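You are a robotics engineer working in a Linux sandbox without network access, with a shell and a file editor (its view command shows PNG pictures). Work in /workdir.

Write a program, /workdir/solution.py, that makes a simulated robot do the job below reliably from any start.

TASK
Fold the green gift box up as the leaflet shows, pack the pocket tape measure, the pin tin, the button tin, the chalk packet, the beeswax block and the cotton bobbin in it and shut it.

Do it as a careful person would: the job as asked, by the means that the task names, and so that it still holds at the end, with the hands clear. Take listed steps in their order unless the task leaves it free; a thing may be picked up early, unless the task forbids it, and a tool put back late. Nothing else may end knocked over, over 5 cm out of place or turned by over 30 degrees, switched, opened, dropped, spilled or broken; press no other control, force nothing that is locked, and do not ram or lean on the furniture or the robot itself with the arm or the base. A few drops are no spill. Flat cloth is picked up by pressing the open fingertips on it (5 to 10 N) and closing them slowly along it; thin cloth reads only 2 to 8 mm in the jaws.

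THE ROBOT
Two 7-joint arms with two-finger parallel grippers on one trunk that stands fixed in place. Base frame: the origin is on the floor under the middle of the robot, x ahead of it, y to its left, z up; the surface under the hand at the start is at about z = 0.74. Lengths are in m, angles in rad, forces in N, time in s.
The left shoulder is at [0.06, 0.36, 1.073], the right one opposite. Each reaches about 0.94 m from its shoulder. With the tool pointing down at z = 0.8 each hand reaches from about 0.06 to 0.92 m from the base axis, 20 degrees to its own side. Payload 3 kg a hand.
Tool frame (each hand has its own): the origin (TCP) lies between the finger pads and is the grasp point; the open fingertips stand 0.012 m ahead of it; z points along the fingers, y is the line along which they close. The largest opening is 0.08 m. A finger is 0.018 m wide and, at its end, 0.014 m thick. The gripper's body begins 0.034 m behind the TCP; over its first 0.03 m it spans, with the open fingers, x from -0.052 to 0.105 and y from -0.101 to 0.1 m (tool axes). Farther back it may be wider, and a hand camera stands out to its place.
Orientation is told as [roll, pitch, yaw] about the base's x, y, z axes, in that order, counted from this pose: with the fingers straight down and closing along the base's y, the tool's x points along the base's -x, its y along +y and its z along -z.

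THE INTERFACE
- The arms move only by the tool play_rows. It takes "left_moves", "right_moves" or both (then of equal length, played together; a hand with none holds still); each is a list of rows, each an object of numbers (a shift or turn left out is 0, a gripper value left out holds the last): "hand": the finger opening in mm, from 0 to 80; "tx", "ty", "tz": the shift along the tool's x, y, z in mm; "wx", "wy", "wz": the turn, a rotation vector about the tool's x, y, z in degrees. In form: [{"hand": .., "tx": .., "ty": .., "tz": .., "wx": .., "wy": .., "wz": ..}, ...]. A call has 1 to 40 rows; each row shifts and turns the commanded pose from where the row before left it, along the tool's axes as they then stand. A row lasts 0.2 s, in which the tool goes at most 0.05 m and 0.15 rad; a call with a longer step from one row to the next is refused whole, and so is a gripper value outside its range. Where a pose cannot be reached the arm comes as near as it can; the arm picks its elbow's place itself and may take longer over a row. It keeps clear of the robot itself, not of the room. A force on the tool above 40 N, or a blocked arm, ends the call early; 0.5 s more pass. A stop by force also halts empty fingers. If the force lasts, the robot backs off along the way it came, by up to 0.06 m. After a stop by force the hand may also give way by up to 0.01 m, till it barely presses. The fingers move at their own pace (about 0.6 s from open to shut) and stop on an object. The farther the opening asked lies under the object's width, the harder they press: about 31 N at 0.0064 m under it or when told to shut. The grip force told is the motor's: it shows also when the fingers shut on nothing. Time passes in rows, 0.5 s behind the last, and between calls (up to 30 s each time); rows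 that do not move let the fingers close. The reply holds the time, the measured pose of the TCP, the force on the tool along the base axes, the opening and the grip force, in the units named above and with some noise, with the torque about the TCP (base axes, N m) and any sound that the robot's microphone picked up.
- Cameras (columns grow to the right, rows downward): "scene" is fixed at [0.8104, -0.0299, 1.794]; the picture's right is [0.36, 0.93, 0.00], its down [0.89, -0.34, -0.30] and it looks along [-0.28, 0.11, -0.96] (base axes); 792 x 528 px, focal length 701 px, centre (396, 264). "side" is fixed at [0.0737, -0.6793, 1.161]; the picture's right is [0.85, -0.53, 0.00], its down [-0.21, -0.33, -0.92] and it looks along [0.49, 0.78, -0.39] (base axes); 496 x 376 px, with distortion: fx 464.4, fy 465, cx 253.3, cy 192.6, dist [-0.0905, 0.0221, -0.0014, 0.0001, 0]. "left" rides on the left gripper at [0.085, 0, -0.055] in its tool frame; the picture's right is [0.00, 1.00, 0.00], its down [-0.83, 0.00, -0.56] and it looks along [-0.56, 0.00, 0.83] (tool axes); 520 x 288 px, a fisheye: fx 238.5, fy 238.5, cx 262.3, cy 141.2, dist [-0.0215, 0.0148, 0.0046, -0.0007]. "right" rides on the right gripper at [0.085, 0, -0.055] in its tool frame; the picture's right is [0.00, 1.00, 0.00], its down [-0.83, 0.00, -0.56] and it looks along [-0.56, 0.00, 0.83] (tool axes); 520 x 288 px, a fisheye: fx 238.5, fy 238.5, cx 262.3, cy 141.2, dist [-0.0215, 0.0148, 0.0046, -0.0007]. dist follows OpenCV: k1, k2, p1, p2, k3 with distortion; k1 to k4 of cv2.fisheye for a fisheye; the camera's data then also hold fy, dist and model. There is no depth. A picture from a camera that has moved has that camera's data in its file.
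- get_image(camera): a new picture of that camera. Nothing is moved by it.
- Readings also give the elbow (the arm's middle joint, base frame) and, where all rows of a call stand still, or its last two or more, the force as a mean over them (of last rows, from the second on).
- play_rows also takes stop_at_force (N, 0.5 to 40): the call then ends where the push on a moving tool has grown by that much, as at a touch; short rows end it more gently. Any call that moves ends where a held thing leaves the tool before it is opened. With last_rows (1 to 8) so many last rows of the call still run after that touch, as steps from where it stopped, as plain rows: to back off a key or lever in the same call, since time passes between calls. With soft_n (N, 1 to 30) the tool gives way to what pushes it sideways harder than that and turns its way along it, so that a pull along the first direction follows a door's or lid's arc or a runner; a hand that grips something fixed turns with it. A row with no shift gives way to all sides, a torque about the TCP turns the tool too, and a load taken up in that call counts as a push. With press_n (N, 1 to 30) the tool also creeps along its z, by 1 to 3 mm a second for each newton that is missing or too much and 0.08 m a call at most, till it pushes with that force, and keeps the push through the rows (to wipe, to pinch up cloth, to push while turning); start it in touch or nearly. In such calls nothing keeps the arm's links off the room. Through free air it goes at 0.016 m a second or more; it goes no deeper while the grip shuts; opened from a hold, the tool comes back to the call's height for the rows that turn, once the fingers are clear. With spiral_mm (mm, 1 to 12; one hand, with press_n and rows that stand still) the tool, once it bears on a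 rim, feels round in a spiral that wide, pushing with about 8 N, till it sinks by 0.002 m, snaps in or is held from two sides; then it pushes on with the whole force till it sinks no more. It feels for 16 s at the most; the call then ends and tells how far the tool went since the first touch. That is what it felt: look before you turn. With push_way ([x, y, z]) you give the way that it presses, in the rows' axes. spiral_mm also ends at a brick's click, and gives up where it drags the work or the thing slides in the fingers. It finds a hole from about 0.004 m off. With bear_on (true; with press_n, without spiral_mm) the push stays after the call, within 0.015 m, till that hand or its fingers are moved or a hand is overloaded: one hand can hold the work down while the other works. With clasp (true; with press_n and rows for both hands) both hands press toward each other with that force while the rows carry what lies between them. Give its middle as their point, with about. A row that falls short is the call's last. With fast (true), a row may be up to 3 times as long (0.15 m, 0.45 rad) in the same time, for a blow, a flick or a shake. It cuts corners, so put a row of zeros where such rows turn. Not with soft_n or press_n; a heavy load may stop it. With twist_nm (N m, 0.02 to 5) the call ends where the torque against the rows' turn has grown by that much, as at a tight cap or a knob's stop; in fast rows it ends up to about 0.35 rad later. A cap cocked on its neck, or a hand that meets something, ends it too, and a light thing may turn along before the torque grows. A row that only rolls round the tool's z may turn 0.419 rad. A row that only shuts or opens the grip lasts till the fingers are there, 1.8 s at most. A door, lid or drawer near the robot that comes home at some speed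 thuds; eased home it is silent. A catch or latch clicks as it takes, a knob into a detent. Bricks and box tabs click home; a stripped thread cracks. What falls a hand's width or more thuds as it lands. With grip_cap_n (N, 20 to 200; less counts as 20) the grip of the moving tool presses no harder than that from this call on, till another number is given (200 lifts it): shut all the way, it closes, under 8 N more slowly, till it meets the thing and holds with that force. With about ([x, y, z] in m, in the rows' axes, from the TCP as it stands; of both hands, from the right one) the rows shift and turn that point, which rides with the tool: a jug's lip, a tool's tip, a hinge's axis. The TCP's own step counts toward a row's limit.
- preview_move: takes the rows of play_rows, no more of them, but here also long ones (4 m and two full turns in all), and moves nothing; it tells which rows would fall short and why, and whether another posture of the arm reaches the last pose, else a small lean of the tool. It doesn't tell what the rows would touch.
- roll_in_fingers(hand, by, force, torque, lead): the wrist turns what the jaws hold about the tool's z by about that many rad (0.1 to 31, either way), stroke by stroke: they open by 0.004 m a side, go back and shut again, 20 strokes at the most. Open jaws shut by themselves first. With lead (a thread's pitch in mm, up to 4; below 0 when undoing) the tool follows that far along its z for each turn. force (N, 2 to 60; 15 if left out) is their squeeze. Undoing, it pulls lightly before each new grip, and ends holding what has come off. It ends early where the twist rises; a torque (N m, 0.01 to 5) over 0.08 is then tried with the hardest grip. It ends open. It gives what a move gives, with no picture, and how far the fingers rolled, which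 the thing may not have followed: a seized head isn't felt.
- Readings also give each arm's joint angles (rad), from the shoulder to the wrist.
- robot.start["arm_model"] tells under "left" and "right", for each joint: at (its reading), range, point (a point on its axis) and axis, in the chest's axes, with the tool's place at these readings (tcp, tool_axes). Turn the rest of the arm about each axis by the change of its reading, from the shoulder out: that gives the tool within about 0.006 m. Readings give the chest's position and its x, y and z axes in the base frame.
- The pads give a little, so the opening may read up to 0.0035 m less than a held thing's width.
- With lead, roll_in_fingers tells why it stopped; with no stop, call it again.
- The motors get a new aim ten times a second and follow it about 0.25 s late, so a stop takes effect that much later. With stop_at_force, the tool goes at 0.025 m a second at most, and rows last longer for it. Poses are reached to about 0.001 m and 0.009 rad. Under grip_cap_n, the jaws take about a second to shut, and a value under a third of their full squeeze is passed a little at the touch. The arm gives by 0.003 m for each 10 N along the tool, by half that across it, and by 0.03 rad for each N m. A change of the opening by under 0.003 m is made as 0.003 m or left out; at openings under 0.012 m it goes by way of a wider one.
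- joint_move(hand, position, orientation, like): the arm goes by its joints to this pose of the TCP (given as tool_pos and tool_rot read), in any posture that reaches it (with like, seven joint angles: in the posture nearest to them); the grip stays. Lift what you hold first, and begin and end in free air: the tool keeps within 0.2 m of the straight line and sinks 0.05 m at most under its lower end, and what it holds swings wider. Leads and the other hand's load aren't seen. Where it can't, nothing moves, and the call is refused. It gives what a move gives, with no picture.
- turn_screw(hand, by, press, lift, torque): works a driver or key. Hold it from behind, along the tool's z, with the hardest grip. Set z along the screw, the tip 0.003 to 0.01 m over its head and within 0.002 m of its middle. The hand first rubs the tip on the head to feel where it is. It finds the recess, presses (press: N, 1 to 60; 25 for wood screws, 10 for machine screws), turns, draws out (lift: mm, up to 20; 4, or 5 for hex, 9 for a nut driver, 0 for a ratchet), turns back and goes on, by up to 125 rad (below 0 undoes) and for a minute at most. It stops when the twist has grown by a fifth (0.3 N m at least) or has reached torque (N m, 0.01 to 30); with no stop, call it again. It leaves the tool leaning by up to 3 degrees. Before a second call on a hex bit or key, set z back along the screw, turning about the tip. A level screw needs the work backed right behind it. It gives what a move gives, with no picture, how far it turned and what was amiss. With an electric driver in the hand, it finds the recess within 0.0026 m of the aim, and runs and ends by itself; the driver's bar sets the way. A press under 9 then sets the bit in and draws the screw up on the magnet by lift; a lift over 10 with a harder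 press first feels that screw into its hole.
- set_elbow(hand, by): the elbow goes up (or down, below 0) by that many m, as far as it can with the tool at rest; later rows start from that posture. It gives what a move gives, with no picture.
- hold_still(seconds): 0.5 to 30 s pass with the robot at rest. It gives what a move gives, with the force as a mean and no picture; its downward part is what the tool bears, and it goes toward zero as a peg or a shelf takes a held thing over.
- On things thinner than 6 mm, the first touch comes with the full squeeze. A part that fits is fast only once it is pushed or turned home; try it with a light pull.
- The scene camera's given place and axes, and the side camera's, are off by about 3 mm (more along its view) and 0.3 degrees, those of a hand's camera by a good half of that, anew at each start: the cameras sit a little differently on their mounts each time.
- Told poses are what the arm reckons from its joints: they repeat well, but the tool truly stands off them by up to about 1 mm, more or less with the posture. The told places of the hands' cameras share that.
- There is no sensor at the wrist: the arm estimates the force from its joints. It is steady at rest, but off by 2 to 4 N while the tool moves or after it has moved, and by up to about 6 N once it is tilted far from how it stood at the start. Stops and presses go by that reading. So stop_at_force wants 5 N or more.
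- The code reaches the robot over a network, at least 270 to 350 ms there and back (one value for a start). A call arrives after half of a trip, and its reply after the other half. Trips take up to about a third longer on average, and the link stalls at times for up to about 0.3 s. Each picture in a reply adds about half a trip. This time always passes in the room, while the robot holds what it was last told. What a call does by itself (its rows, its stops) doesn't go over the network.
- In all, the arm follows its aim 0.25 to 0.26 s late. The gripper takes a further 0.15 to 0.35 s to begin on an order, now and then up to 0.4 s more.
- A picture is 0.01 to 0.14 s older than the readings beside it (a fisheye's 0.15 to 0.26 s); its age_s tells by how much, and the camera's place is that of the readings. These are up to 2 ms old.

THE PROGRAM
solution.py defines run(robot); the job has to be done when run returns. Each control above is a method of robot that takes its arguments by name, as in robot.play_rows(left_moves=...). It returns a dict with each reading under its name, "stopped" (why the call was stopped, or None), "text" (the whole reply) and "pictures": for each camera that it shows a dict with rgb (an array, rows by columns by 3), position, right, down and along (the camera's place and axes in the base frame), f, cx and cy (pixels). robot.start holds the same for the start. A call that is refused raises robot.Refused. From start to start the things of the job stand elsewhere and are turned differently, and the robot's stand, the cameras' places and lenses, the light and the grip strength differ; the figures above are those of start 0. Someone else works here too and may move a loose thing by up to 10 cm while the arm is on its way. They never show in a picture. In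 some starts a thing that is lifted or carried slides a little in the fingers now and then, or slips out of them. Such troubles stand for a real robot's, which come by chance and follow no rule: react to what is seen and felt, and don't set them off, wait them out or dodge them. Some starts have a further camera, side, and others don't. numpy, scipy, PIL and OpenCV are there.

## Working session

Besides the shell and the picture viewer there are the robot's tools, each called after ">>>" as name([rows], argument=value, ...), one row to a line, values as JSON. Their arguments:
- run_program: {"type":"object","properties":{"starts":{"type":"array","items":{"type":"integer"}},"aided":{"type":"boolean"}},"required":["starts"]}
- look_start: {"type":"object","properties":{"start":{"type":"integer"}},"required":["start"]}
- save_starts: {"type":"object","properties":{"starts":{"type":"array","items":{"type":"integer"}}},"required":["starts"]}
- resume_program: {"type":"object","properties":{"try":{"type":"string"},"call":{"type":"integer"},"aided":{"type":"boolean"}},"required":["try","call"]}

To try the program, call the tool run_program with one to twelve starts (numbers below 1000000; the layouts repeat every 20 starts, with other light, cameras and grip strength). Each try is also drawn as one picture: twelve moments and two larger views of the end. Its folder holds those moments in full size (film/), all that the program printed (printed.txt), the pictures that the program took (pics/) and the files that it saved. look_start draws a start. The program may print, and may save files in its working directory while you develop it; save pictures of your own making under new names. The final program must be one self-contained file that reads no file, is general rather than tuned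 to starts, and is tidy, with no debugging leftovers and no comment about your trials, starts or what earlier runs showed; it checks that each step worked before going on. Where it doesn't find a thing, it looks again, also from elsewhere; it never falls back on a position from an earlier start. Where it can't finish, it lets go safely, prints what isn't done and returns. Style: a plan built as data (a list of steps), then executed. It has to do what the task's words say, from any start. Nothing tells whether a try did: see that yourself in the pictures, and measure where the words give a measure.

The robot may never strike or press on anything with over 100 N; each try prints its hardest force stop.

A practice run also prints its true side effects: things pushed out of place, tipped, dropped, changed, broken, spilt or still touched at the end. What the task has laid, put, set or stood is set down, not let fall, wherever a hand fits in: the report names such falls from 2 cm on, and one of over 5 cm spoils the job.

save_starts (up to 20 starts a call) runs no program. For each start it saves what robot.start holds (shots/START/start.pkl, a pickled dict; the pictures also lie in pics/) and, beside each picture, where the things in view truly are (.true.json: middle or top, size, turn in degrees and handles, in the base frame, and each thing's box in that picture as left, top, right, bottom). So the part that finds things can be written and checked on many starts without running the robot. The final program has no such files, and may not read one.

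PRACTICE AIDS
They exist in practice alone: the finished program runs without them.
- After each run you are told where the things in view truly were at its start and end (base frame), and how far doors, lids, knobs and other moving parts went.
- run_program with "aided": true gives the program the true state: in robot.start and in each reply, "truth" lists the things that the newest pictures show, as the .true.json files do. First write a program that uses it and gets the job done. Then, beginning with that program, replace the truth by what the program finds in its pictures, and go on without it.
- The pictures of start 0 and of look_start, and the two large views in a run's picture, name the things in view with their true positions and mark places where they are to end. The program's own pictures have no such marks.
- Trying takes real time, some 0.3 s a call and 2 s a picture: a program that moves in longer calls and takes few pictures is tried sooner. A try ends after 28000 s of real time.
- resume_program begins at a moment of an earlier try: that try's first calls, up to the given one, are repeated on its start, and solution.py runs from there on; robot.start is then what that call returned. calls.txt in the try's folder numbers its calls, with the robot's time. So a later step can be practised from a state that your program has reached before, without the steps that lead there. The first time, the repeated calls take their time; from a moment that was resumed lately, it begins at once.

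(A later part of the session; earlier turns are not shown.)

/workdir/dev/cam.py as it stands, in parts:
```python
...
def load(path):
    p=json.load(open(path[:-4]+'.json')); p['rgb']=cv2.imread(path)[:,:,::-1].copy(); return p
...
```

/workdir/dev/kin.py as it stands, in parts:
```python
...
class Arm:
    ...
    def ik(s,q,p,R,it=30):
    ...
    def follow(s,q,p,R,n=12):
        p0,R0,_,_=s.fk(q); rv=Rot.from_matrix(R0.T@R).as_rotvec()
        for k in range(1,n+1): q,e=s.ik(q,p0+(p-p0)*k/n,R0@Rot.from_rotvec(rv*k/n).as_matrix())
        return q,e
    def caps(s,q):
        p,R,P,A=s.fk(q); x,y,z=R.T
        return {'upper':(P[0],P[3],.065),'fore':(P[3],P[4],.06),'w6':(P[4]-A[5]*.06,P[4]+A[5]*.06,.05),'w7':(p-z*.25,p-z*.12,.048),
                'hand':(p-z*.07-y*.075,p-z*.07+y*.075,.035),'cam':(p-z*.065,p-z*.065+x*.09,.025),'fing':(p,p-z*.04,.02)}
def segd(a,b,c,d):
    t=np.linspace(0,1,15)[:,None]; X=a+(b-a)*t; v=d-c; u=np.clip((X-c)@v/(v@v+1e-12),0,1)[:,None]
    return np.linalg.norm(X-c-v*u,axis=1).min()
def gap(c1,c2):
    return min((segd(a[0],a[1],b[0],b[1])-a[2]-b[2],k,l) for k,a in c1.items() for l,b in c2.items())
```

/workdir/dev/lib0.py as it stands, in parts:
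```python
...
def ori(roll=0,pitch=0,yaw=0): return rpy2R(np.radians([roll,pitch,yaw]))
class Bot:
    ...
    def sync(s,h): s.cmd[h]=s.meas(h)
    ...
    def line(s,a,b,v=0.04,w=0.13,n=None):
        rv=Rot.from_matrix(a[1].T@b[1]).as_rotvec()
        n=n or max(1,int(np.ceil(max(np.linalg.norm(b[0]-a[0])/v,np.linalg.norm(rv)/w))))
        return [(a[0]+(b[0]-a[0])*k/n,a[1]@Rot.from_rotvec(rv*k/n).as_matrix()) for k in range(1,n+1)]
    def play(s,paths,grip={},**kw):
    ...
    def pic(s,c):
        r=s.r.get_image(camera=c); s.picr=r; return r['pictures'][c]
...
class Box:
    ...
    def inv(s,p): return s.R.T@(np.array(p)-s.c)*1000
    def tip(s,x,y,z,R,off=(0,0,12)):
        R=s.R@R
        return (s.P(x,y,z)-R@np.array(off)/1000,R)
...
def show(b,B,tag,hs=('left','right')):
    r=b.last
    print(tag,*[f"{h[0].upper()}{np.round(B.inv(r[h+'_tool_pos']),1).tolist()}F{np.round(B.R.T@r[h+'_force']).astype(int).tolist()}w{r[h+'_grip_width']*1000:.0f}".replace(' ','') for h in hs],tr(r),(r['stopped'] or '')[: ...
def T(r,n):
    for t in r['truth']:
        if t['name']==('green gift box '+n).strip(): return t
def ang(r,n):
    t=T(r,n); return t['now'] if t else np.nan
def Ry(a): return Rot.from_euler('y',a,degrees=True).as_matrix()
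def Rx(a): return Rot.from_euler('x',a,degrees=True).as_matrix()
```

```bash
cd /workdir; ls runs/018_start2; cat > tmp/k2.py <<'E'
import sys; sys.path.insert(0,'dev')
from kin import *
np.set_printoptions(precision=2,suppress=True)
st=pickle.load(open('shots/2/start.pkl','rb')); L=Arm(st,'left'); Rr=Arm(st,'right')
import glob
for ql,qr in pickle.load(open(glob.glob('runs/018_start2/**/near.pkl',recursive=True)[0],'rb')):
    c1,c2=L.caps(np.array(ql)),Rr.caps(np.array(qr))
    print(np.array(ql),np.array(qr),[(int(g*1000),k,l) for g,k,l in sorted((segd(a[0],a[1],b[0],b[1])-a[2]-b[2],k,l) for k,a in c1.items() for l,b in c2.items())[:4]])
E
python tmp/k2.py
```

```text
calls.txt
film
film.png
near.pkl
pics
printed.txt
solution.py
[0.25 0.04 0.15 2.55 0.16 0.53 0.29] [ 0.33  0.25  0.34  2.29 -0.02  0.55  0.67] [(-15, 'hand', 'hand'), (57, 'hand', 'w7'), (57, 'w7', 'hand'), (69, 'cam', 'hand')]
[ 0.33  0.1   0.13  2.48  1.09  0.56 -0.48] [ 0.01  0.26  0.66  2.36  0.9   0.35 -0.17] [(4, 'hand', 'hand'), (81, 'hand', 'w7'), (81, 'w7', 'hand'), (81, 'hand', 'cam')]
[ 0.03  0.14  0.52  2.41 -0.14  0.62 -0.92] [ 0.04  0.34  0.67  2.2  -0.33  0.7  -0.63] [(3, 'w7', 'w7'), (31, 'hand', 'w7'), (31, 'w7', 'hand'), (33, 'hand', 'hand')]
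[-0.35  0.32  0.97  2.42  0.69  0.29 -1.65] [-0.55  0.53  1.14  2.42  0.01  0.21 -1.11] [(2, 'fing', 'fing'), (42, 'hand', 'fing'), (43, 'hand', 'hand'), (43, 'fing', 'hand')]
[-0.73  0.67  1.31  2.42  1.03  0.21  0.96] [-0.53  0.51  1.14  2.36  1.32  0.33  0.82] [(-14, 'cam', 'cam'), (5, 'fing', 'fing'), (53, 'fing', 'hand'), (54, 'fing', 'cam')]
[-0.98  0.73  1.25  2.35 -0.5   0.47  0.54] [-0.65  0.95  1.23  2.18 -0.91  0.55 -1.8 ] [(0, 'hand', 'hand'), (76, 'hand', 'w7'), (77, 'cam', 'hand'), (77, 'w7', 'hand')]
[-1.81 -0.45  2.34  2.15  1.1   0.75 -3.21] [-0.38  0.4   1.07  2.45 -0.04  0.24  0.64] [(13, 'w6', 'w7'), (14, 'fore', 'hand'), (19, 'w7', 'hand'), (23, 'w6', 'hand')]
[-2.35 -0.39  2.7   2.06  0.25  0.74 -2.77] [-0.14  0.37  0.92  2.25 -0.47  0.7   1.11] [(19, 'w6', 'w7'), (58, 'fore', 'w7'), (71, 'w6', 'hand'), (81, 'fore', 'hand')]
[-0.84  0.42  1.2   2.4  -0.65  0.58  0.77] [-0.44  0.89  1.22  1.96 -0.88  1.02 -1.71] [(-23, 'hand', 'hand'), (21, 'hand', 'w7'), (26, 'w7', 'hand'), (28, 'hand', 'cam')]
```

View /workdir/runs/017_start2/film.png

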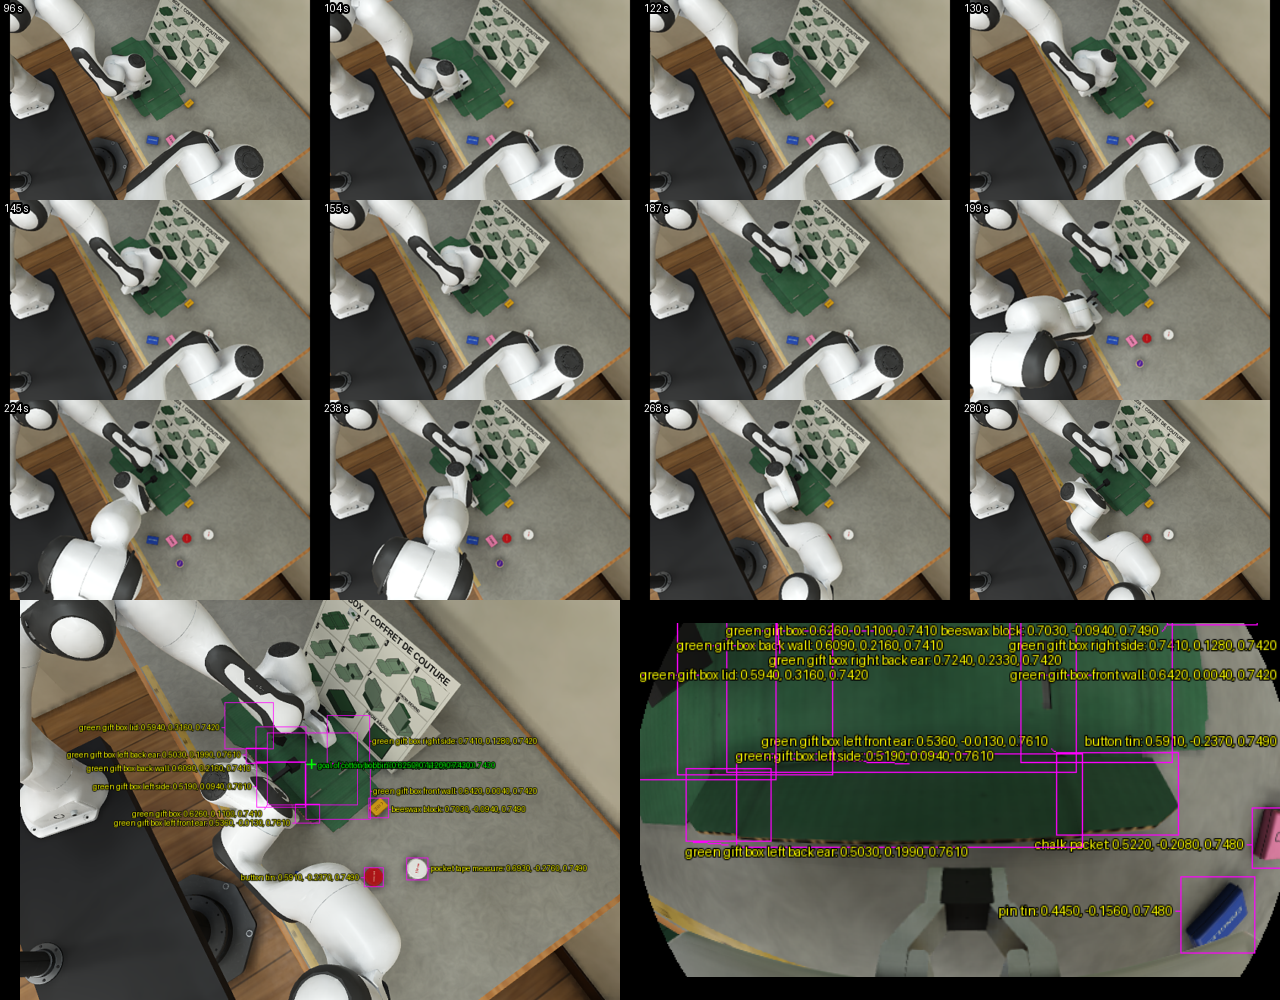

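```bash
cd /workdir; ls runs/003_start2/pics runs/002_start2/pics; python - <<'E'
import cv2,glob,numpy as np
fs=sorted(glob.glob('runs/003_start2/pics/*.png'))
ims=[cv2.imread(f) for f in fs]
ims=[cv2.resize(i,(int(i.shape[1]*520/i.shape[0]),520),interpolation=cv2.INTER_CUBIC) for i in ims]
W=max(ims[0].shape[1]+ims[1].shape[1],1)
cv2.imwrite('tmp/a.jpg',np.vstack([np.hstack(ims[:2]),np.hstack(ims[2:4])]))
E
```

```text
runs/002_start2/pics:
000_left.json
000_left.png
000_right.json
000_right.png
000_scene.json
000_scene.png
000_side.json
000_side.png
002_left.json
002_left.png
004_left.json
004_left.png
007_left.json
007_left.png
009_left.json
009_left.png
011_left.json
011_left.png
015_left.json
015_left.png
017_left.json
017_left.png
020_left.json
020_left.png

runs/003_start2/pics:
000_left.json
000_left.png
000_right.json
000_right.png
000_scene.json
000_scene.png
000_side.json
000_side.png
124_right.json
124_right.png
125_side.json
125_side.png
128_right.json
128_right.png
129_side.json
129_side.pngTraceback (most recent call last):
  File "<stdin>", line 6, in <module>
    return _nx.concatenate(arrs, 0, dtype=dtype, casting=casting)
           ~~~~~~~~~~~~~~~^^^^^^^^^^^^^^^^^^^^^^^^^^^^^^^^^^^^^^^
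ValueError: all the input array dimensions except for the concatenation axis must match exactly, but along dimension 1, the array at index 0 has size 1876 and the array at index 1 has size 1465
```

View /workdir/tmp/a.jpg

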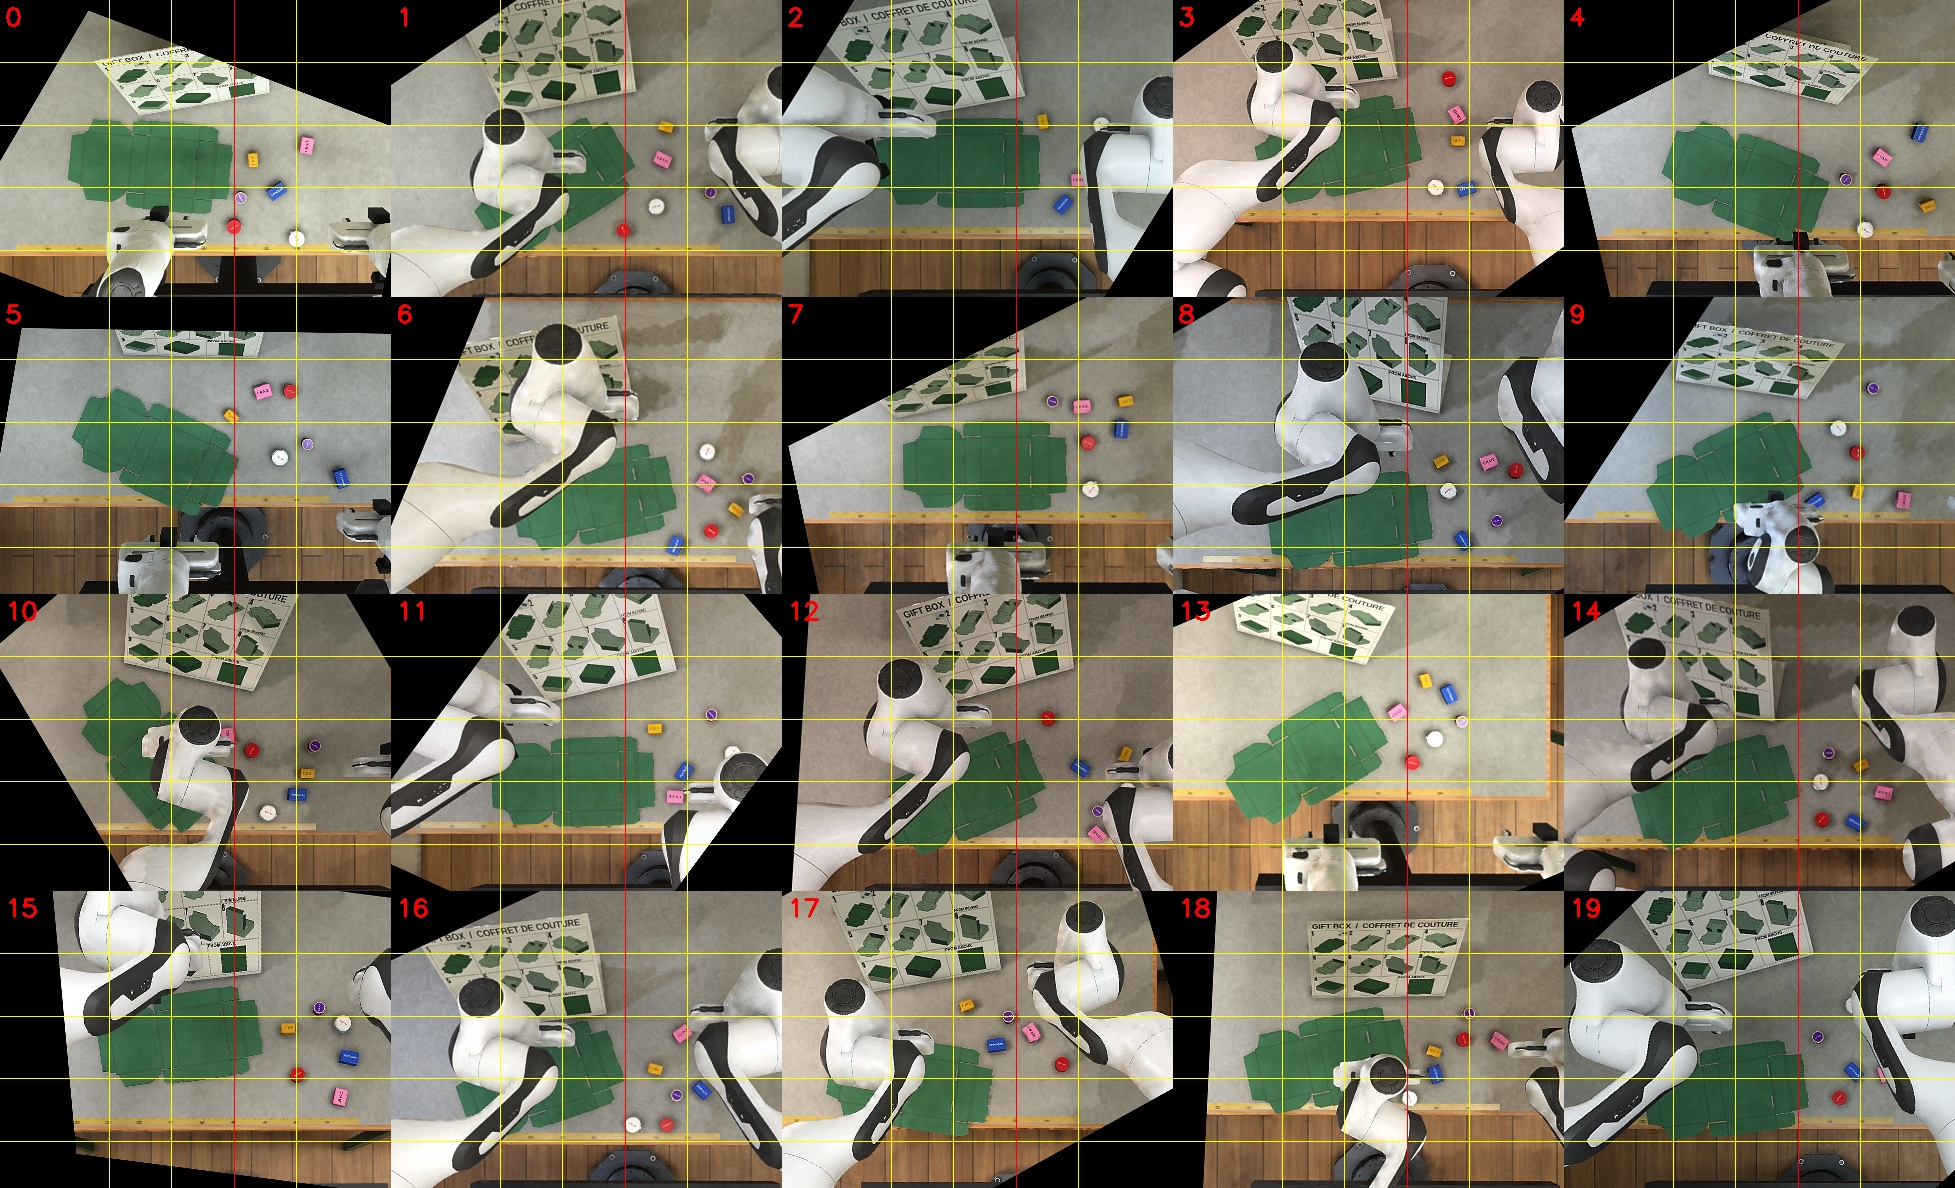

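```bash
cd /workdir; python - <<'E'
import cv2,numpy as np
ims=[cv2.resize(cv2.imread(f'runs/003_start2/pics/{n}_right.png')[:,130:390],None,fx=2.6,fy=2.6,interpolation=cv2.INTER_CUBIC) for n in (124,128)]
cv2.imwrite('tmp/b.jpg',np.hstack(ims))
E
```

```text
(no output)
```

View /workdir/tmp/b.jpg

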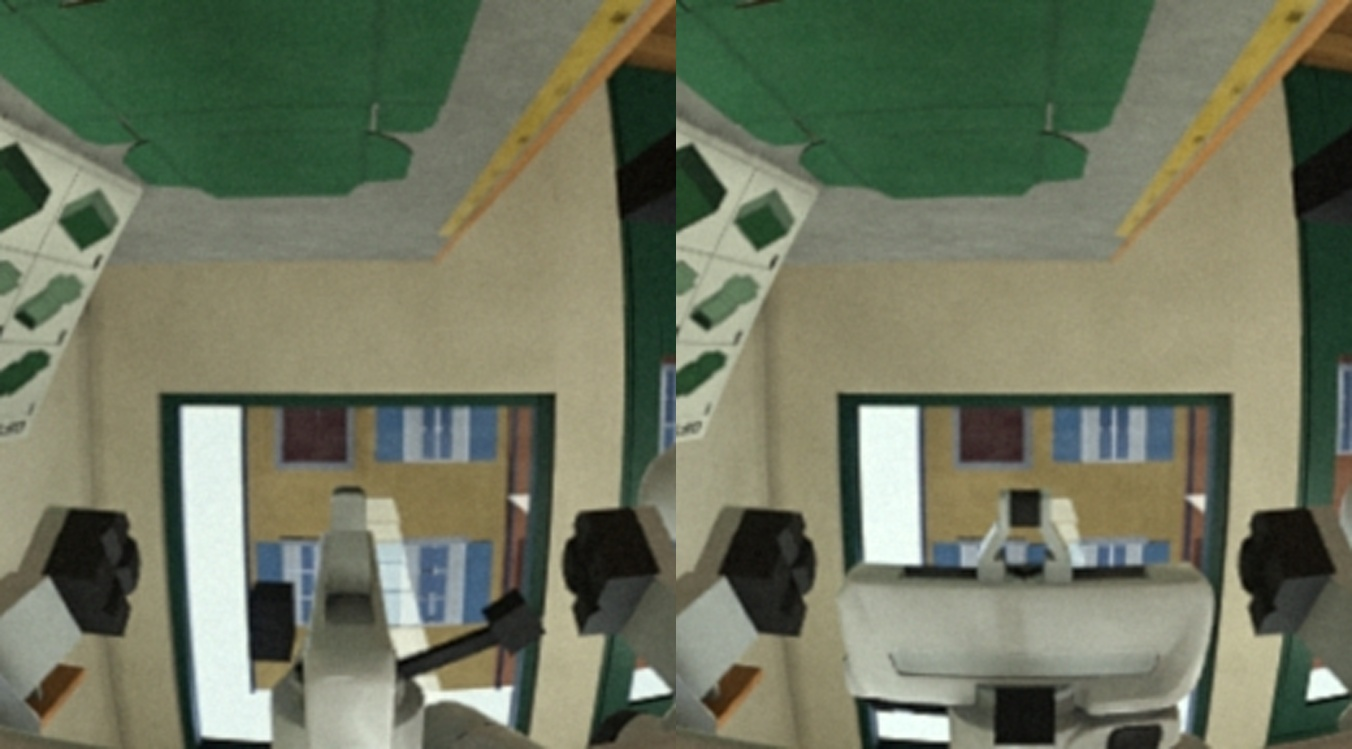

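```bash
cd /workdir; cat > dev/geo.py <<'E'
"""offline geometry: panels of the blank, sample points of the hand (mm)"""
import numpy as np
from scipy.spatial.transform import Rotation as Rot
def mirror(P): return [(-x,y) for x,y in P]
SIDE=[(91.5,-78.4),(141.5,-78.4),(141.5,78.4),(91.5,78.4)]
FE=[(94.5,-78.4),(94.5,-138),(130,-138),(140,-120),(140,-78.4)]
BE=[(94.5,78.4),(94.5,135),(130,135),(140,117),(140,78.4)]
WING=[(87.2,137),(110,146),(124,165),(129,187),(129,262),(113,278),(87.2,278)]
PAN={ # name: parent, hinge point, axis, outline
 'floor':(None,(0,0),(1,0),[(-91.5,-81.6),(91.5,-81.6),(91.5,81.6),(-91.5,81.6)]),
 'RS':('floor',(91.5,0),(0,-1),SIDE),'LS':('floor',(-91.5,0),(0,1),mirror(SIDE)),
 'RFE':('RS',(0,-78.4),(-1,0),FE),'LFE':('LS',(0,-78.4),(-1,0),mirror(FE)),
 'RBE':('RS',(0,78.4),(1,0),BE),'LBE':('LS',(0,78.4),(1,0),mirror(BE)),
 'FW':('floor',(0,-81.6),(-1,0),[(-92,-81.6),(92,-81.6),(92,-131.5),(-92,-131.5)]),
 'WT':('FW',(0,-131.5),(-1,0),[(-88,-131.5),(88,-131.5),(88,-138.2),(-88,-138.2)]),
 'IW':('WT',(0,-138.2),(-1,0),[(-88,-138.2),(88,-138.2),(86,-187),(-86,-187)]),
 'BW':('floor',(0,81.7),(1,0),[(-92,81.7),(92,81.7),(92,131.7),(-92,131.7)]),
 'LID':('BW',(0,131.7),(1,0),[(-87.2,131.7),(87.2,131.7),(87.2,284.5),(-87.2,284.5)]),
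 'RW':('LID',(87.2,0),(0,-1),WING),'LW':('LID',(-87.2,0),(0,1),mirror(WING)),
 'FL':('LID',(0,284.5),(1,0),[(-81,284.5),(81,284.5),(81,308),(71,326),(-71,326),(-81,308)])}
def frames(A):
    F={}
    for n,(par,p,ax,_) in PAN.items():
        R=Rot.from_rotvec(np.radians(A.get(n,0))*np.array([*ax,0.])).as_matrix(); p=np.array([*p,1.5]); t=p-R@p
        F[n]=(R,t) if par is None else (F[par][0]@R,F[par][0]@t+F[par][1])
    return F
def polydist(P,X):
    P=np.array(P,float); Q=np.roll(P,-1,0); V=Q-P; D=X[:,None]-P
    u=np.clip((D*V).sum(-1)/(V*V).sum(-1),0,1); d=np.linalg.norm(D-u[...,None]*V,axis=-1).min(1)
    cr=V[:,0]*D[...,1]-V[:,1]*D[...,0]; ins=(cr>=0).all(1)|(cr<=0).all(1)
    return np.where(ins,0,d)
def frus(z0,z1,a,b,step=5):
    o=[]
    for t in np.linspace(0,1,int(abs(z1-z0)/step)+2):
        x0,x1,y0,y1=np.array(a)*(1-t)+np.array(b)*t
        xs=np.linspace(x0,x1,int(abs(x1-x0)/step)+2); ys=np.linspace(y0,y1,int(abs(y1-y0)/step)+2)
        X,Y=np.meshgrid(xs,ys); m=np.ones(X.shape,bool)
        if 0<t<1: m[1:-1,1:-1]=False
        o.append(np.c_[X[m],Y[m],np.full(m.sum(),z0+(z1-z0)*t)])
    return np.vstack(o)
BODY={'body':frus(-34,-100,(-20,20,-100,100),(-32,32,-101,101)),'black':frus(-44,-85,(-52,-25,-20,20),(-52,-25,-20,20)),
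      'cam':np.vstack([frus(-46,-78,(72,105,-20,20),(72,105,-20,20)),np.linspace((30,0,-92),(85,0,-68),15)]),'wrist':frus(-100,-250,(-45,45,-45,45),(-45,45,-45,45),10)}
def hand(w):
    o=dict(BODY)
    for s,n in((1,'f+'),(-1,'f-')):
        o[n]=np.vstack([frus(12,-10,(-9,9,s*w/2,s*(w/2+14)),(-9,9,s*w/2,s*(w/2+14)),3),frus(-10,-34,(-9,9,s*w/2,s*(w/2+14)),(-10.5,10.5,s*w/2,s*(w/2+26)),3)])
    return o
def clear(A,p,R,w,lim=8):
    """p (mm), R in the box frame -> near pairs"""
    F=frames(A); o=[]
    for k,X in hand(w).items():
        X=X@R.T+p
        if X[:,2].min()<lim: o.append((k,'table',round(X[:,2].min(),1)))
        for n,(Rp,t) in F.items():
            L=(X-t)@Rp; m=abs(L[:,2]-1.5)<lim+2
            if m.any():
                d=np.hypot(polydist(PAN[n][3],L[m,:2]),L[m,2]-1.5).min()-1.5
                if d<lim: o.append((k,n,round(d,1)))
    return [(a,b,float(c)) for a,b,c in o]
def handgap(p1,R1,w1,p2,R2,w2):
    from scipy.spatial import cKDTree
    H2={k:cKDTree(X@R2.T+p2) for k,X in hand(w2).items()}
    return min((round(float(t.query(X[::2]@R1.T+p1)[0].min())),k,l) for k,X in hand(w1).items() for l,t in H2.items())
E
cat > tmp/k3.py <<'E'
import sys; sys.path.insert(0,'dev')
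from kin import *
import geo
exec(open('dev/lib0.py').read())
np.set_printoptions(precision=2,suppress=True)
st=pickle.load(open('shots/2/start.pkl','rb')); AR={'left':Arm(st,'left'),'right':Arm(st,'right')}
def solve(h,p,R,psi,q3=0.6):
    A=AR[h]; q=np.array([0,0.3,q3,2.2,0,0.6,0]); p0=np.array([0.45,0.25 if h=='left' else -0.2,0.95]); q,_=A.ik(q,p0,ori())
    for k in (0.5,1): q,_=A.follow(q,p0,ori(0,0,psi*k))
    return A.follow(q,p,R)
def ev(B,l,r,A={}):
    Q={};P={}
    for h,(x,y,z,psi,ax,ay,w) in (('left',l),('right',r)):
        R=Rx(ax)@Ry(ay)@ori(0,0,psi); p,Rw=B.tip(x,y,z,R); Q[h],e=solve(h,p,Rw,psi); P[h]=(B.inv(p),R,w)
        if e>0.002: print('  short',h,e)
    g=gap(*[{k:v for k,v in AR[h].caps(Q[h]).items()} for h in('left','right')])
    c=[AR[h].caps(Q[h]) for h in('left','right')]
    g=min((round((segd(a[0],a[1],b[0],b[1])-a[2]-b[2])*1000),k,l) for k,a in c[0].items() for l,b in c[1].items() if k in('fore','w6','upper','w7') or l in('fore','w6','upper','w7'))
    print(l,r,g,geo.handgap(*P['left'],*P['right']),Q['left'],Q['right'])
if __name__=='__main__':
  for c in ((0.44,0.12),(0.52,0.17),(0.55,0.28)):
    B=Box(c,0); print(c)
    ev(B,(62,0,25,-180,0,0,0),(-50,0,0,0,0,-25,60))
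    ev(B,(62,0,25,-180,-10,0,0),(-50,0,0,0,0,-25,60))
    ev(B,(62,15,25,-180,-10,10,0),(-50,-15,0,0,0,-25,60))
    ev(B,(50,0,0,-180,0,0,60),(-62,0,25,0,10,-25,0))
    ev(B,(50,15,0,-180,0,0,60),(-62,-15,25,0,10,-25,0))
    ev(B,(150,15,5,-180,-10,10,0),(-50,-15,0,0,0,-25,60))
    ev(B,(50,15,0,-180,0,0,60),(-150,-15,5,0,10,-10,0))
E
python tmp/k3.py
```

```text
(0.44, 0.12)
(62, 0, 25, -180, 0, 0, 0) (-50, 0, 0, 0, 0, -25, 60) (-44, 'w6', 'w6') (37, 'black', 'black') [ 0.34  0.46  0.13  2.36 -0.17  0.34 -2.52] [ 1.04  0.65 -0.08  2.08 -1.11  0.35  2.04]
(62, 0, 25, -180, -10, 0, 0) (-50, 0, 0, 0, 0, -25, 60) (-45, 'w6', 'w6') (37, 'black', 'black') [ 0.24  0.46  0.23  2.4   0.25  0.22 -2.93] [ 1.04  0.65 -0.08  2.08 -1.11  0.35  2.04]
(62, 15, 25, -180, -10, 10, 0) (-50, -15, 0, 0, 0, -25, 60) (-2, 'w6', 'w6') (51, 'black', 'black') [ 0.22  0.47  0.21  2.31  0.29  0.48 -3.02] [ 1.04  0.63 -0.09  2.12 -1.16  0.33  2.07]
(50, 0, 0, -180, 0, 0, 60) (-62, 0, 25, 0, 10, -25, 0) (-4, 'w6', 'w7') (37, 'black', 'black') [ 0.37  0.51  0.1   2.37 -0.19  0.27 -2.49] [ 1.49  0.66 -0.56  2.22 -0.92 -0.03  2.06]
(50, 15, 0, -180, 0, 0, 60) (-62, -15, 25, 0, 10, -25, 0) (8, 'w6', 'w7') (37, 'black', 'black') [ 0.35  0.5   0.1   2.39 -0.19  0.25 -2.52] [ 1.54  0.66 -0.63  2.26 -0.91 -0.08  2.05]
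(150, 15, 5, -180, -10, 10, 0) (-50, -15, 0, 0, 0, -25, 60) (67, 'w6', 'w6') (135, 'black', 'black') [ 0.19  0.67  0.17  1.99  0.2   0.61 -3.  ] [ 1.04  0.63 -0.09  2.12 -1.16  0.33  2.07]
(50, 15, 0, -180, 0, 0, 60) (-150, -15, 5, 0, 10, -10, 0) (36, 'w6', 'w6') (108, 'black', 'black') [ 0.35  0.5   0.1   2.39 -0.19  0.25 -2.52] [ 1.04  0.55 -0.05  2.33 -0.96  0.03  1.98]
(0.52, 0.17)
(62, 0, 25, -180, 0, 0, 0) (-50, 0, 0, 0, 0, -25, 60) (-46, 'w6', 'w6') (37, 'black', 'black') [ 0.24  0.55  0.09  2.17 -0.12  0.43 -2.71] [ 0.65  0.85  0.32  1.76 -1.22  0.6   1.88]
(62, 0, 25, -180, -10, 0, 0) (-50, 0, 0, 0, 0, -25, 60) (-35, 'w6', 'w6') (37, 'black', 'black') [ 0.15  0.55  0.17  2.21  0.22  0.35 -3.05] [ 0.65  0.85  0.32  1.76 -1.22  0.6   1.88]
(62, 15, 25, -180, -10, 10, 0) (-50, -15, 0, 0, 0, -25, 60) (13, 'w6', 'w6') (51, 'black', 'black') [ 0.14  0.58  0.14  2.09  0.23  0.62 -3.1 ] [ 0.63  0.82  0.32  1.81 -1.24  0.57  1.91]
(50, 0, 0, -180, 0, 0, 60) (-62, 0, 25, 0, 10, -25, 0) (-18, 'w6', 'w6') (37, 'black', 'black') [ 0.26  0.59  0.08  2.19 -0.13  0.36 -2.69] [ 0.71  0.74  0.2   1.87 -1.3   0.35  2.07]
(50, 15, 0, -180, 0, 0, 60) (-62, -15, 25, 0, 10, -25, 0) (-1, 'w6', 'w7') (37, 'black', 'black') [ 0.24  0.58  0.08  2.21 -0.12  0.35 -2.72] [ 0.91  0.71 -0.05  1.94 -1.15  0.21  2.02]
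(150, 15, 5, -180, -10, 10, 0) (-50, -15, 0, 0, 0, -25, 60) (82, 'w6', 'w6') (135, 'black', 'black') [ 0.12  0.8   0.12  1.72  0.17  0.77 -3.07] [ 0.63  0.82  0.32  1.81 -1.24  0.57  1.91]
(50, 15, 0, -180, 0, 0, 60) (-150, -15, 5, 0, 10, -10, 0) (41, 'w6', 'w6') (108, 'black', 'black') [ 0.24  0.58  0.08  2.21 -0.12  0.35 -2.72] [ 0.74  0.69  0.22  2.08 -0.86  0.22  1.73]
(0.55, 0.28)
(62, 0, 25, -180, 0, 0, 0) (-50, 0, 0, 0, 0, -25, 60) (-35, 'w6', 'w6') (37, 'black', 'black') [ 0.1   0.55  0.04  2.16 -0.05  0.43 -2.96] [ 0.78  1.13  0.35  1.23 -1.02  0.79  1.64]
(62, 0, 25, -180, -10, 0, 0) (-50, 0, 0, 0, 0, -25, 60) (-12, 'w6', 'w6') (37, 'black', 'black') [ 0.01  0.55  0.11  2.17  0.29  0.42 -3.3 ] [ 0.78  1.13  0.35  1.23 -1.02  0.79  1.64]
(62, 15, 25, -180, -10, 10, 0) (-50, -15, 0, 0, 0, -25, 60) (36, 'w6', 'w6') (51, 'black', 'black') [ 0.02  0.6   0.06  2.03  0.24  0.69 -3.28] [ 0.76  1.09  0.34  1.31 -1.04  0.76  1.67]
(50, 0, 0, -180, 0, 0, 60) (-62, 0, 25, 0, 10, -25, 0) (-18, 'w6', 'w6') (37, 'black', 'black') [ 0.1   0.59  0.04  2.19 -0.06  0.36 -2.95] [ 0.78  1.    0.28  1.43 -1.04  0.54  1.78]
(50, 15, 0, -180, 0, 0, 60) (-62, -15, 25, 0, 10, -25, 0) (0, 'w6', 'w7') (37, 'black', 'black') [ 0.08  0.59  0.03  2.19 -0.05  0.36 -2.99] [ 0.76  0.96  0.26  1.49 -1.06  0.51  1.81]
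(150, 15, 5, -180, -10, 10, 0) (-50, -15, 0, 0, 0, -25, 60) (73, 'fore', 'w7') (135, 'black', 'black') [ 0.01  0.84  0.06  1.64  0.18  0.84 -3.24] [ 0.76  1.09  0.34  1.31 -1.04  0.76  1.67]
(50, 15, 0, -180, 0, 0, 60) (-150, -15, 5, 0, 10, -10, 0) (36, 'w6', 'w6') (108, 'black', 'black') [ 0.08  0.59  0.03  2.19 -0.05  0.36 -2.99] [ 0.75  0.92  0.34  1.64 -0.74  0.46  1.6 ]
```

```bash
cd /workdir; cat > tmp/k4.py <<'E'
exec(open('tmp/k3.py').read().split("if __name__")[0])
for c in ((0.44,0.12),(0.55,0.28)):
    B=Box(c,0); print(c)
    L=(0,150,0,-90,-18,0,80)
    for r in [(110,-40,0,-90,0,0,50),(95,-40,10,-90,0,-33,50),(-110,-40,0,-90,0,0,50),(-95,-40,10,-90,0,33,50),(110,30,9,-90,30,0,60),(25,30,25,-90,30,0,60),(-25,30,25,-90,30,0,60),(110,-40,0,90,0,0,50),(110,30,9,90,20,0,60),(25,30,25,90,20,0,60),(60,-40,10,90,0,0,0)]:
        ev(B,L,r)
E
python tmp/k4.py | cut -c29-
```

```text
 (110, -40, 0, -90, 0, 0, 50) (51, 'w6', 'w6') (81, 'body', 'cam') [-0.23  0.42  0.46  2.62  1.01  0.15 -2.38] [ 1.01  0.84 -0.29  1.72  0.37  0.63  2.08]
 (95, -40, 10, -90, 0, -33, 50) (63, 'w6', 'w7') (55, 'black', 'cam') [-0.23  0.42  0.46  2.62  1.01  0.15 -2.38] [-1.53 -1.03  2.43  1.98  0.75  0.07  2.08]
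 (-110, -40, 0, -90, 0, 0, 50) (85, 'w6', 'w7') (81, 'body', 'cam') [-0.23  0.42  0.46  2.62  1.01  0.15 -2.38] [-1.45 -0.67  2.57  2.23  0.84  0.47  2.  ]
 (-95, -40, 10, -90, 0, 33, 50) (55, 'w6', 'w6') (54, 'black', 'cam') [-0.23  0.42  0.46  2.62  1.01  0.15 -2.38] [0.81 0.67 0.06 1.95 0.48 0.97 2.07]
 (110, 30, 9, -90, 30, 0, 60) (89, 'w6', 'w6') (61, 'body', 'cam') [-0.23  0.42  0.46  2.62  1.01  0.15 -2.38] [0.27 0.96 0.53 1.78 0.08 0.19 2.03]
 (25, 30, 25, -90, 30, 0, 60) (47, 'w6', 'cam') (43, 'black', 'cam') [-0.23  0.42  0.46  2.62  1.01  0.15 -2.38] [0.31 0.82 0.57 2.04 0.16 0.03 2.06]
 (-25, 30, 25, -90, 30, 0, 60) (40, 'w6', 'cam') (43, 'black', 'cam') [-0.23  0.42  0.46  2.62  1.01  0.15 -2.38] [ 0.34  0.78  0.59  2.16  0.21 -0.07  2.07]
 (110, -40, 0, 90, 0, 0, 50) (99, 'w6', 'w6') (129, 'black', 'black') [-0.23  0.42  0.46  2.62  1.01  0.15 -2.38] [ 0.45  0.85  0.3   1.72 -0.39  0.64 -0.6 ]
 (110, 30, 9, 90, 20, 0, 60) (75, 'w6', 'w6') (85, 'black', 'body') [-0.23  0.42  0.46  2.62  1.01  0.15 -2.38] [ 0.42  0.91  0.38  1.71 -0.06  0.34 -0.89]
 (25, 30, 25, 90, 20, 0, 60) (64, 'w6', 'w7') (64, 'black', 'black') [-0.23  0.42  0.46  2.62  1.01  0.15 -2.38] [ 0.48  0.75  0.39  1.99 -0.03  0.2  -0.8 ]
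 (60, -40, 10, 90, 0, 0, 0) (78, 'w6', 'w7') (109, 'black', 'black') [-0.23  0.42  0.46  2.62  1.01  0.15 -2.38] [ 0.46  0.75  0.32  1.89 -0.41  0.57 -0.52]

05929
 (110, -40, 0, -90, 0, 0, 50) (95, 'w6', 'w6') (81, 'body', 'cam') [-0.38  0.54  0.18  2.29  0.52  0.44 -2.27] [-1.98 -1.68  1.74  0.64  1.53  1.31  2.06]
101938
 (95, -40, 10, -90, 0, -33, 50) (93, 'w6', 'w7') (55, 'black', 'cam') [-0.38  0.54  0.18  2.29  0.52  0.44 -2.27] [-1.65 -1.62  1.96  1.1   1.18  0.68  2.08]
 (-110, -40, 0, -90, 0, 0, 50) (82, 'w6', 'w7') (81, 'body', 'cam') [-0.38  0.54  0.18  2.29  0.52  0.44 -2.27] [-1.46 -1.28  2.19  1.39  1.12  1.05  2.08]
388075
 (-95, -40, 10, -90, 0, 33, 50) (67, 'w6', 'w6') (54, 'black', 'cam') [-0.38  0.54  0.18  2.29  0.52  0.44 -2.27] [ 1.29  1.48 -1.06  0.81  1.44  1.74  2.08]
423896
 (110, 30, 9, -90, 30, 0, 60) (91, 'w6', 'cam') (61, 'body', 'cam') [-0.38  0.54  0.18  2.29  0.52  0.44 -2.27] [0.78 1.39 0.05 0.68 0.45 0.72 2.08]
 (25, 30, 25, -90, 30, 0, 60) (51, 'w7', 'cam') (43, 'black', 'cam') [-0.38  0.54  0.18  2.29  0.52  0.44 -2.27] [0.81 1.24 0.12 0.97 0.43 0.57 2.08]
 (-25, 30, 25, -90, 30, 0, 60) (40, 'w6', 'cam') (43, 'black', 'cam') [-0.38  0.54  0.18  2.29  0.52  0.44 -2.27] [0.82 1.11 0.18 1.24 0.43 0.42 2.07]
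690115
 (110, -40, 0, 90, 0, 0, 50) (110, 'w6', 'w6') (129, 'black', 'black') [-0.38  0.54  0.18  2.29  0.52  0.44 -2.27] [ 0.84  1.39 -0.16  0.59  0.17  1.06 -0.83]
71428
 (110, 30, 9, 90, 20, 0, 60) (107, 'w6', 'w6') (85, 'black', 'body') [-0.38  0.54  0.18  2.29  0.52  0.44 -2.27] [ 0.8   1.38  0.01  0.68  0.32  0.76 -0.96]
 (25, 30, 25, 90, 20, 0, 60) (69, 'w6', 'w7') (64, 'black', 'black') [-0.38  0.54  0.18  2.29  0.52  0.44 -2.27] [ 0.71  1.37  0.38  0.74 -0.17  0.81 -0.72]
676504
 (60, -40, 10, 90, 0, 0, 0) (91, 'w6', 'w7') (109, 'black', 'black') [-0.38  0.54  0.18  2.29  0.52  0.44 -2.27] [ 0.8   1.51  0.12  0.38 -0.13  1.25 -0.72]
```

```bash
cd /workdir; cat >> dev/lib0.py <<'E'
def Ry(a): return Rot.from_euler('y',a,degrees=True).as_matrix()
def Rx(a): return Rot.from_euler('x',a,degrees=True).as_matrix()
def O(psi,ax=0,ay=0): return Rx(ax)@Ry(ay)@ori(0,0,psi)
def box(b):
    t=T(b.last,''); return Box(t['centre'],t['yaw'])
def edge(a,r=50):
    a=np.radians(a); return r*np.cos(a)+1.5*np.sin(a),1.5+r*np.sin(a)-1.5*np.cos(a)
def path(b,h,poses,v=0.04,w=0.13,**kw):
    o=[]; cur=b.cmd[h]
    for p in poses:
        l=b.line(cur,p,v,w)
        if len(p)>2: l[0]=(*l[0],p[2])
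        o+=l; cur=p
    r=b.play({h:o},**kw)
    if r['stopped'] or 'short' in r['text']:
        print('!!',[l[:170] for l in r['text'].split('\n') if 'short' in l or 'stopped' in l]); b.sync(h)
    return r
def jaws(b,h,w): return b.play({h:[b.cmd[h]]*2},{h:w})
def up(b,h,dz=0.08,v=0.04): return path(b,h,[(b.cmd[h][0]+[0,0,dz],b.cmd[h][1])],v)
def press(b,h,pose,N):
    """pose(z) -> pose; returns z"""
    path(b,h,[pose(7)]); f0=b.last[h+'_force'][2]; z=3-N/3.5
    path(b,h,[pose(z)],v=0.0015)
    z-=(N-(b.last[h+'_force'][2]-f0))/2.6
    path(b,h,[pose(z)],v=0.0015); return z
def clamp(b,B,h,Y,N=24,X=0):
    s=1 if h=='left' else -1; R=O(-90*s,-18*s)
    pose=lambda z:B.tip(X,Y,z,R,(9,0,12))
    path(b,h,[(*pose(120),80)]); press(b,h,pose,N)
def jq(b,h): return np.round(b.last[h+'_joint angles'],1).tolist()
E
cat > dev/e13.py <<'E'
def side(b,B,s):
    h,g=('left','right') if s>0 else ('right','left'); nm='right side' if s>0 else 'left side'
    clamp(b,B,g,-155*s); show(b,B,'clamp',[g])
    psi=-90*s   # tool y = s*X (outward)
    def log(t=''):
        r=b.last; f=B.R.T@r[h+'_force']; c=T(r,'')
        return f"[{t} a{ang(r,nm):.1f} w{r[h+'_grip_width']*1000:.1f} g{r[h+'_grasp_force']:.0f} F{f[0]:.0f},{f[2]:.0f} b{np.round(B.inv(c['centre'])[:2]).astype(int).tolist()}{c['yaw']:.0f}]"
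    def pose(d,z,w,ro): return B.tip(s*(91.5-d),40*s,z,O(psi,0,-s*ro),(0,-(w/2+14),12))
    w=52; d=10
    path(b,h,[(*pose(d,120,w,0),w)])
    z=press(b,h,lambda z:pose(d,z,w,0),24); o=[log('p')]; c=w-3
    while b.last[h+'_grasp_force']<6 and c>30:
        c-=3; b.play({h:[pose(d,z,c+1,0)]*2},{h:c}); o.append(log())
    w=b.last[h+'_grip_width']*1000
    for ro in (17,33):
        path(b,h,[pose(d,z,w,r) for r in np.arange(ro-16,ro+1,2)]); o.append(log(ro))
        if b.last[h+'_grasp_force']<5 and ro<30:
            c-=3; jaws(b,h,c); o.append(log())
    path(b,h,[pose(d,z,w,r) for r in (28,23,18,13)]); o.append(log('back'))
    b.play({h:[pose(d,z,w+6,13)]*2},{h:c+9}); 
    path(b,h,[pose(d,12,w+6,13)],v=0.005); o.append(log('rel')); print(*o)
    W=60; R=O(psi,-20*s)
    def sweep(a,extra=0):
        ex,ez=edge(a); pre=np.interp(a,[40,80],[2.5,0])-extra
        if a<90: x,z=ex-pre,max(5,ez-np.interp(a,[17,40],[9,12]))
        else: x,z=edge(a,np.interp(a,[90,120],[38,40]))
        return B.tip(s*(91.5+x),-30*s,z,R,(9,W/2,12))
    p=sweep(17,8); path(b,h,[(b.cmd[h][0]+[0,0,0.02],b.cmd[h][1],W),(p[0]+[0,0,0.03],p[1]),p]); o=[log('pre')]
    cur=17; path(b,h,[sweep(17)],v=0.003); o.append(log(17))
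    for t in (30,45,65,90,120,135,147):
        path(b,h,[sweep(a) for a in np.linspace(cur,t,int((t-cur)/4)+2)[1:]]); cur=t; o.append(log(t))
    path(b,h,[sweep(a) for a in range(140,89,-10)]+[sweep(80,6)]); o.append(log('back'))
    print(*o,jq(b,h),jq(b,g))
    up(b,h,0.12); up(b,g,0.012,0.003); up(b,g,0.11); show(b,B,'done',[])
def run(robot):
    b=Bot(robot); b.pic('scene'); b.last={**b.last,'truth':b.picr['truth']}
    B=box(b); h='left'
    pose=lambda z:B.tip(0,30,z,O(0))
    path(b,h,[(*pose(100),80)]); z=press(b,h,pose,12)
    B=Box([0.52,0.17],0); path(b,h,[pose(z)],v=0.01,w=0.04); up(b,h,0.012,0.003); up(b,h,0.15); show(b,B,'dragged',[])
    path(b,h,[(B.P(0,250,200),O(-90))]); b.pic('scene'); b.last={**b.last,'truth':b.picr['truth']}
    print([t['name'][15:] for t in b.last['truth']])
    side(b,box(b),1)
    side(b,box(b),-1)
    b.pic('side')
E
cat dev/lib0.py dev/e13.py > solution.py
```

```text
(no output)
```

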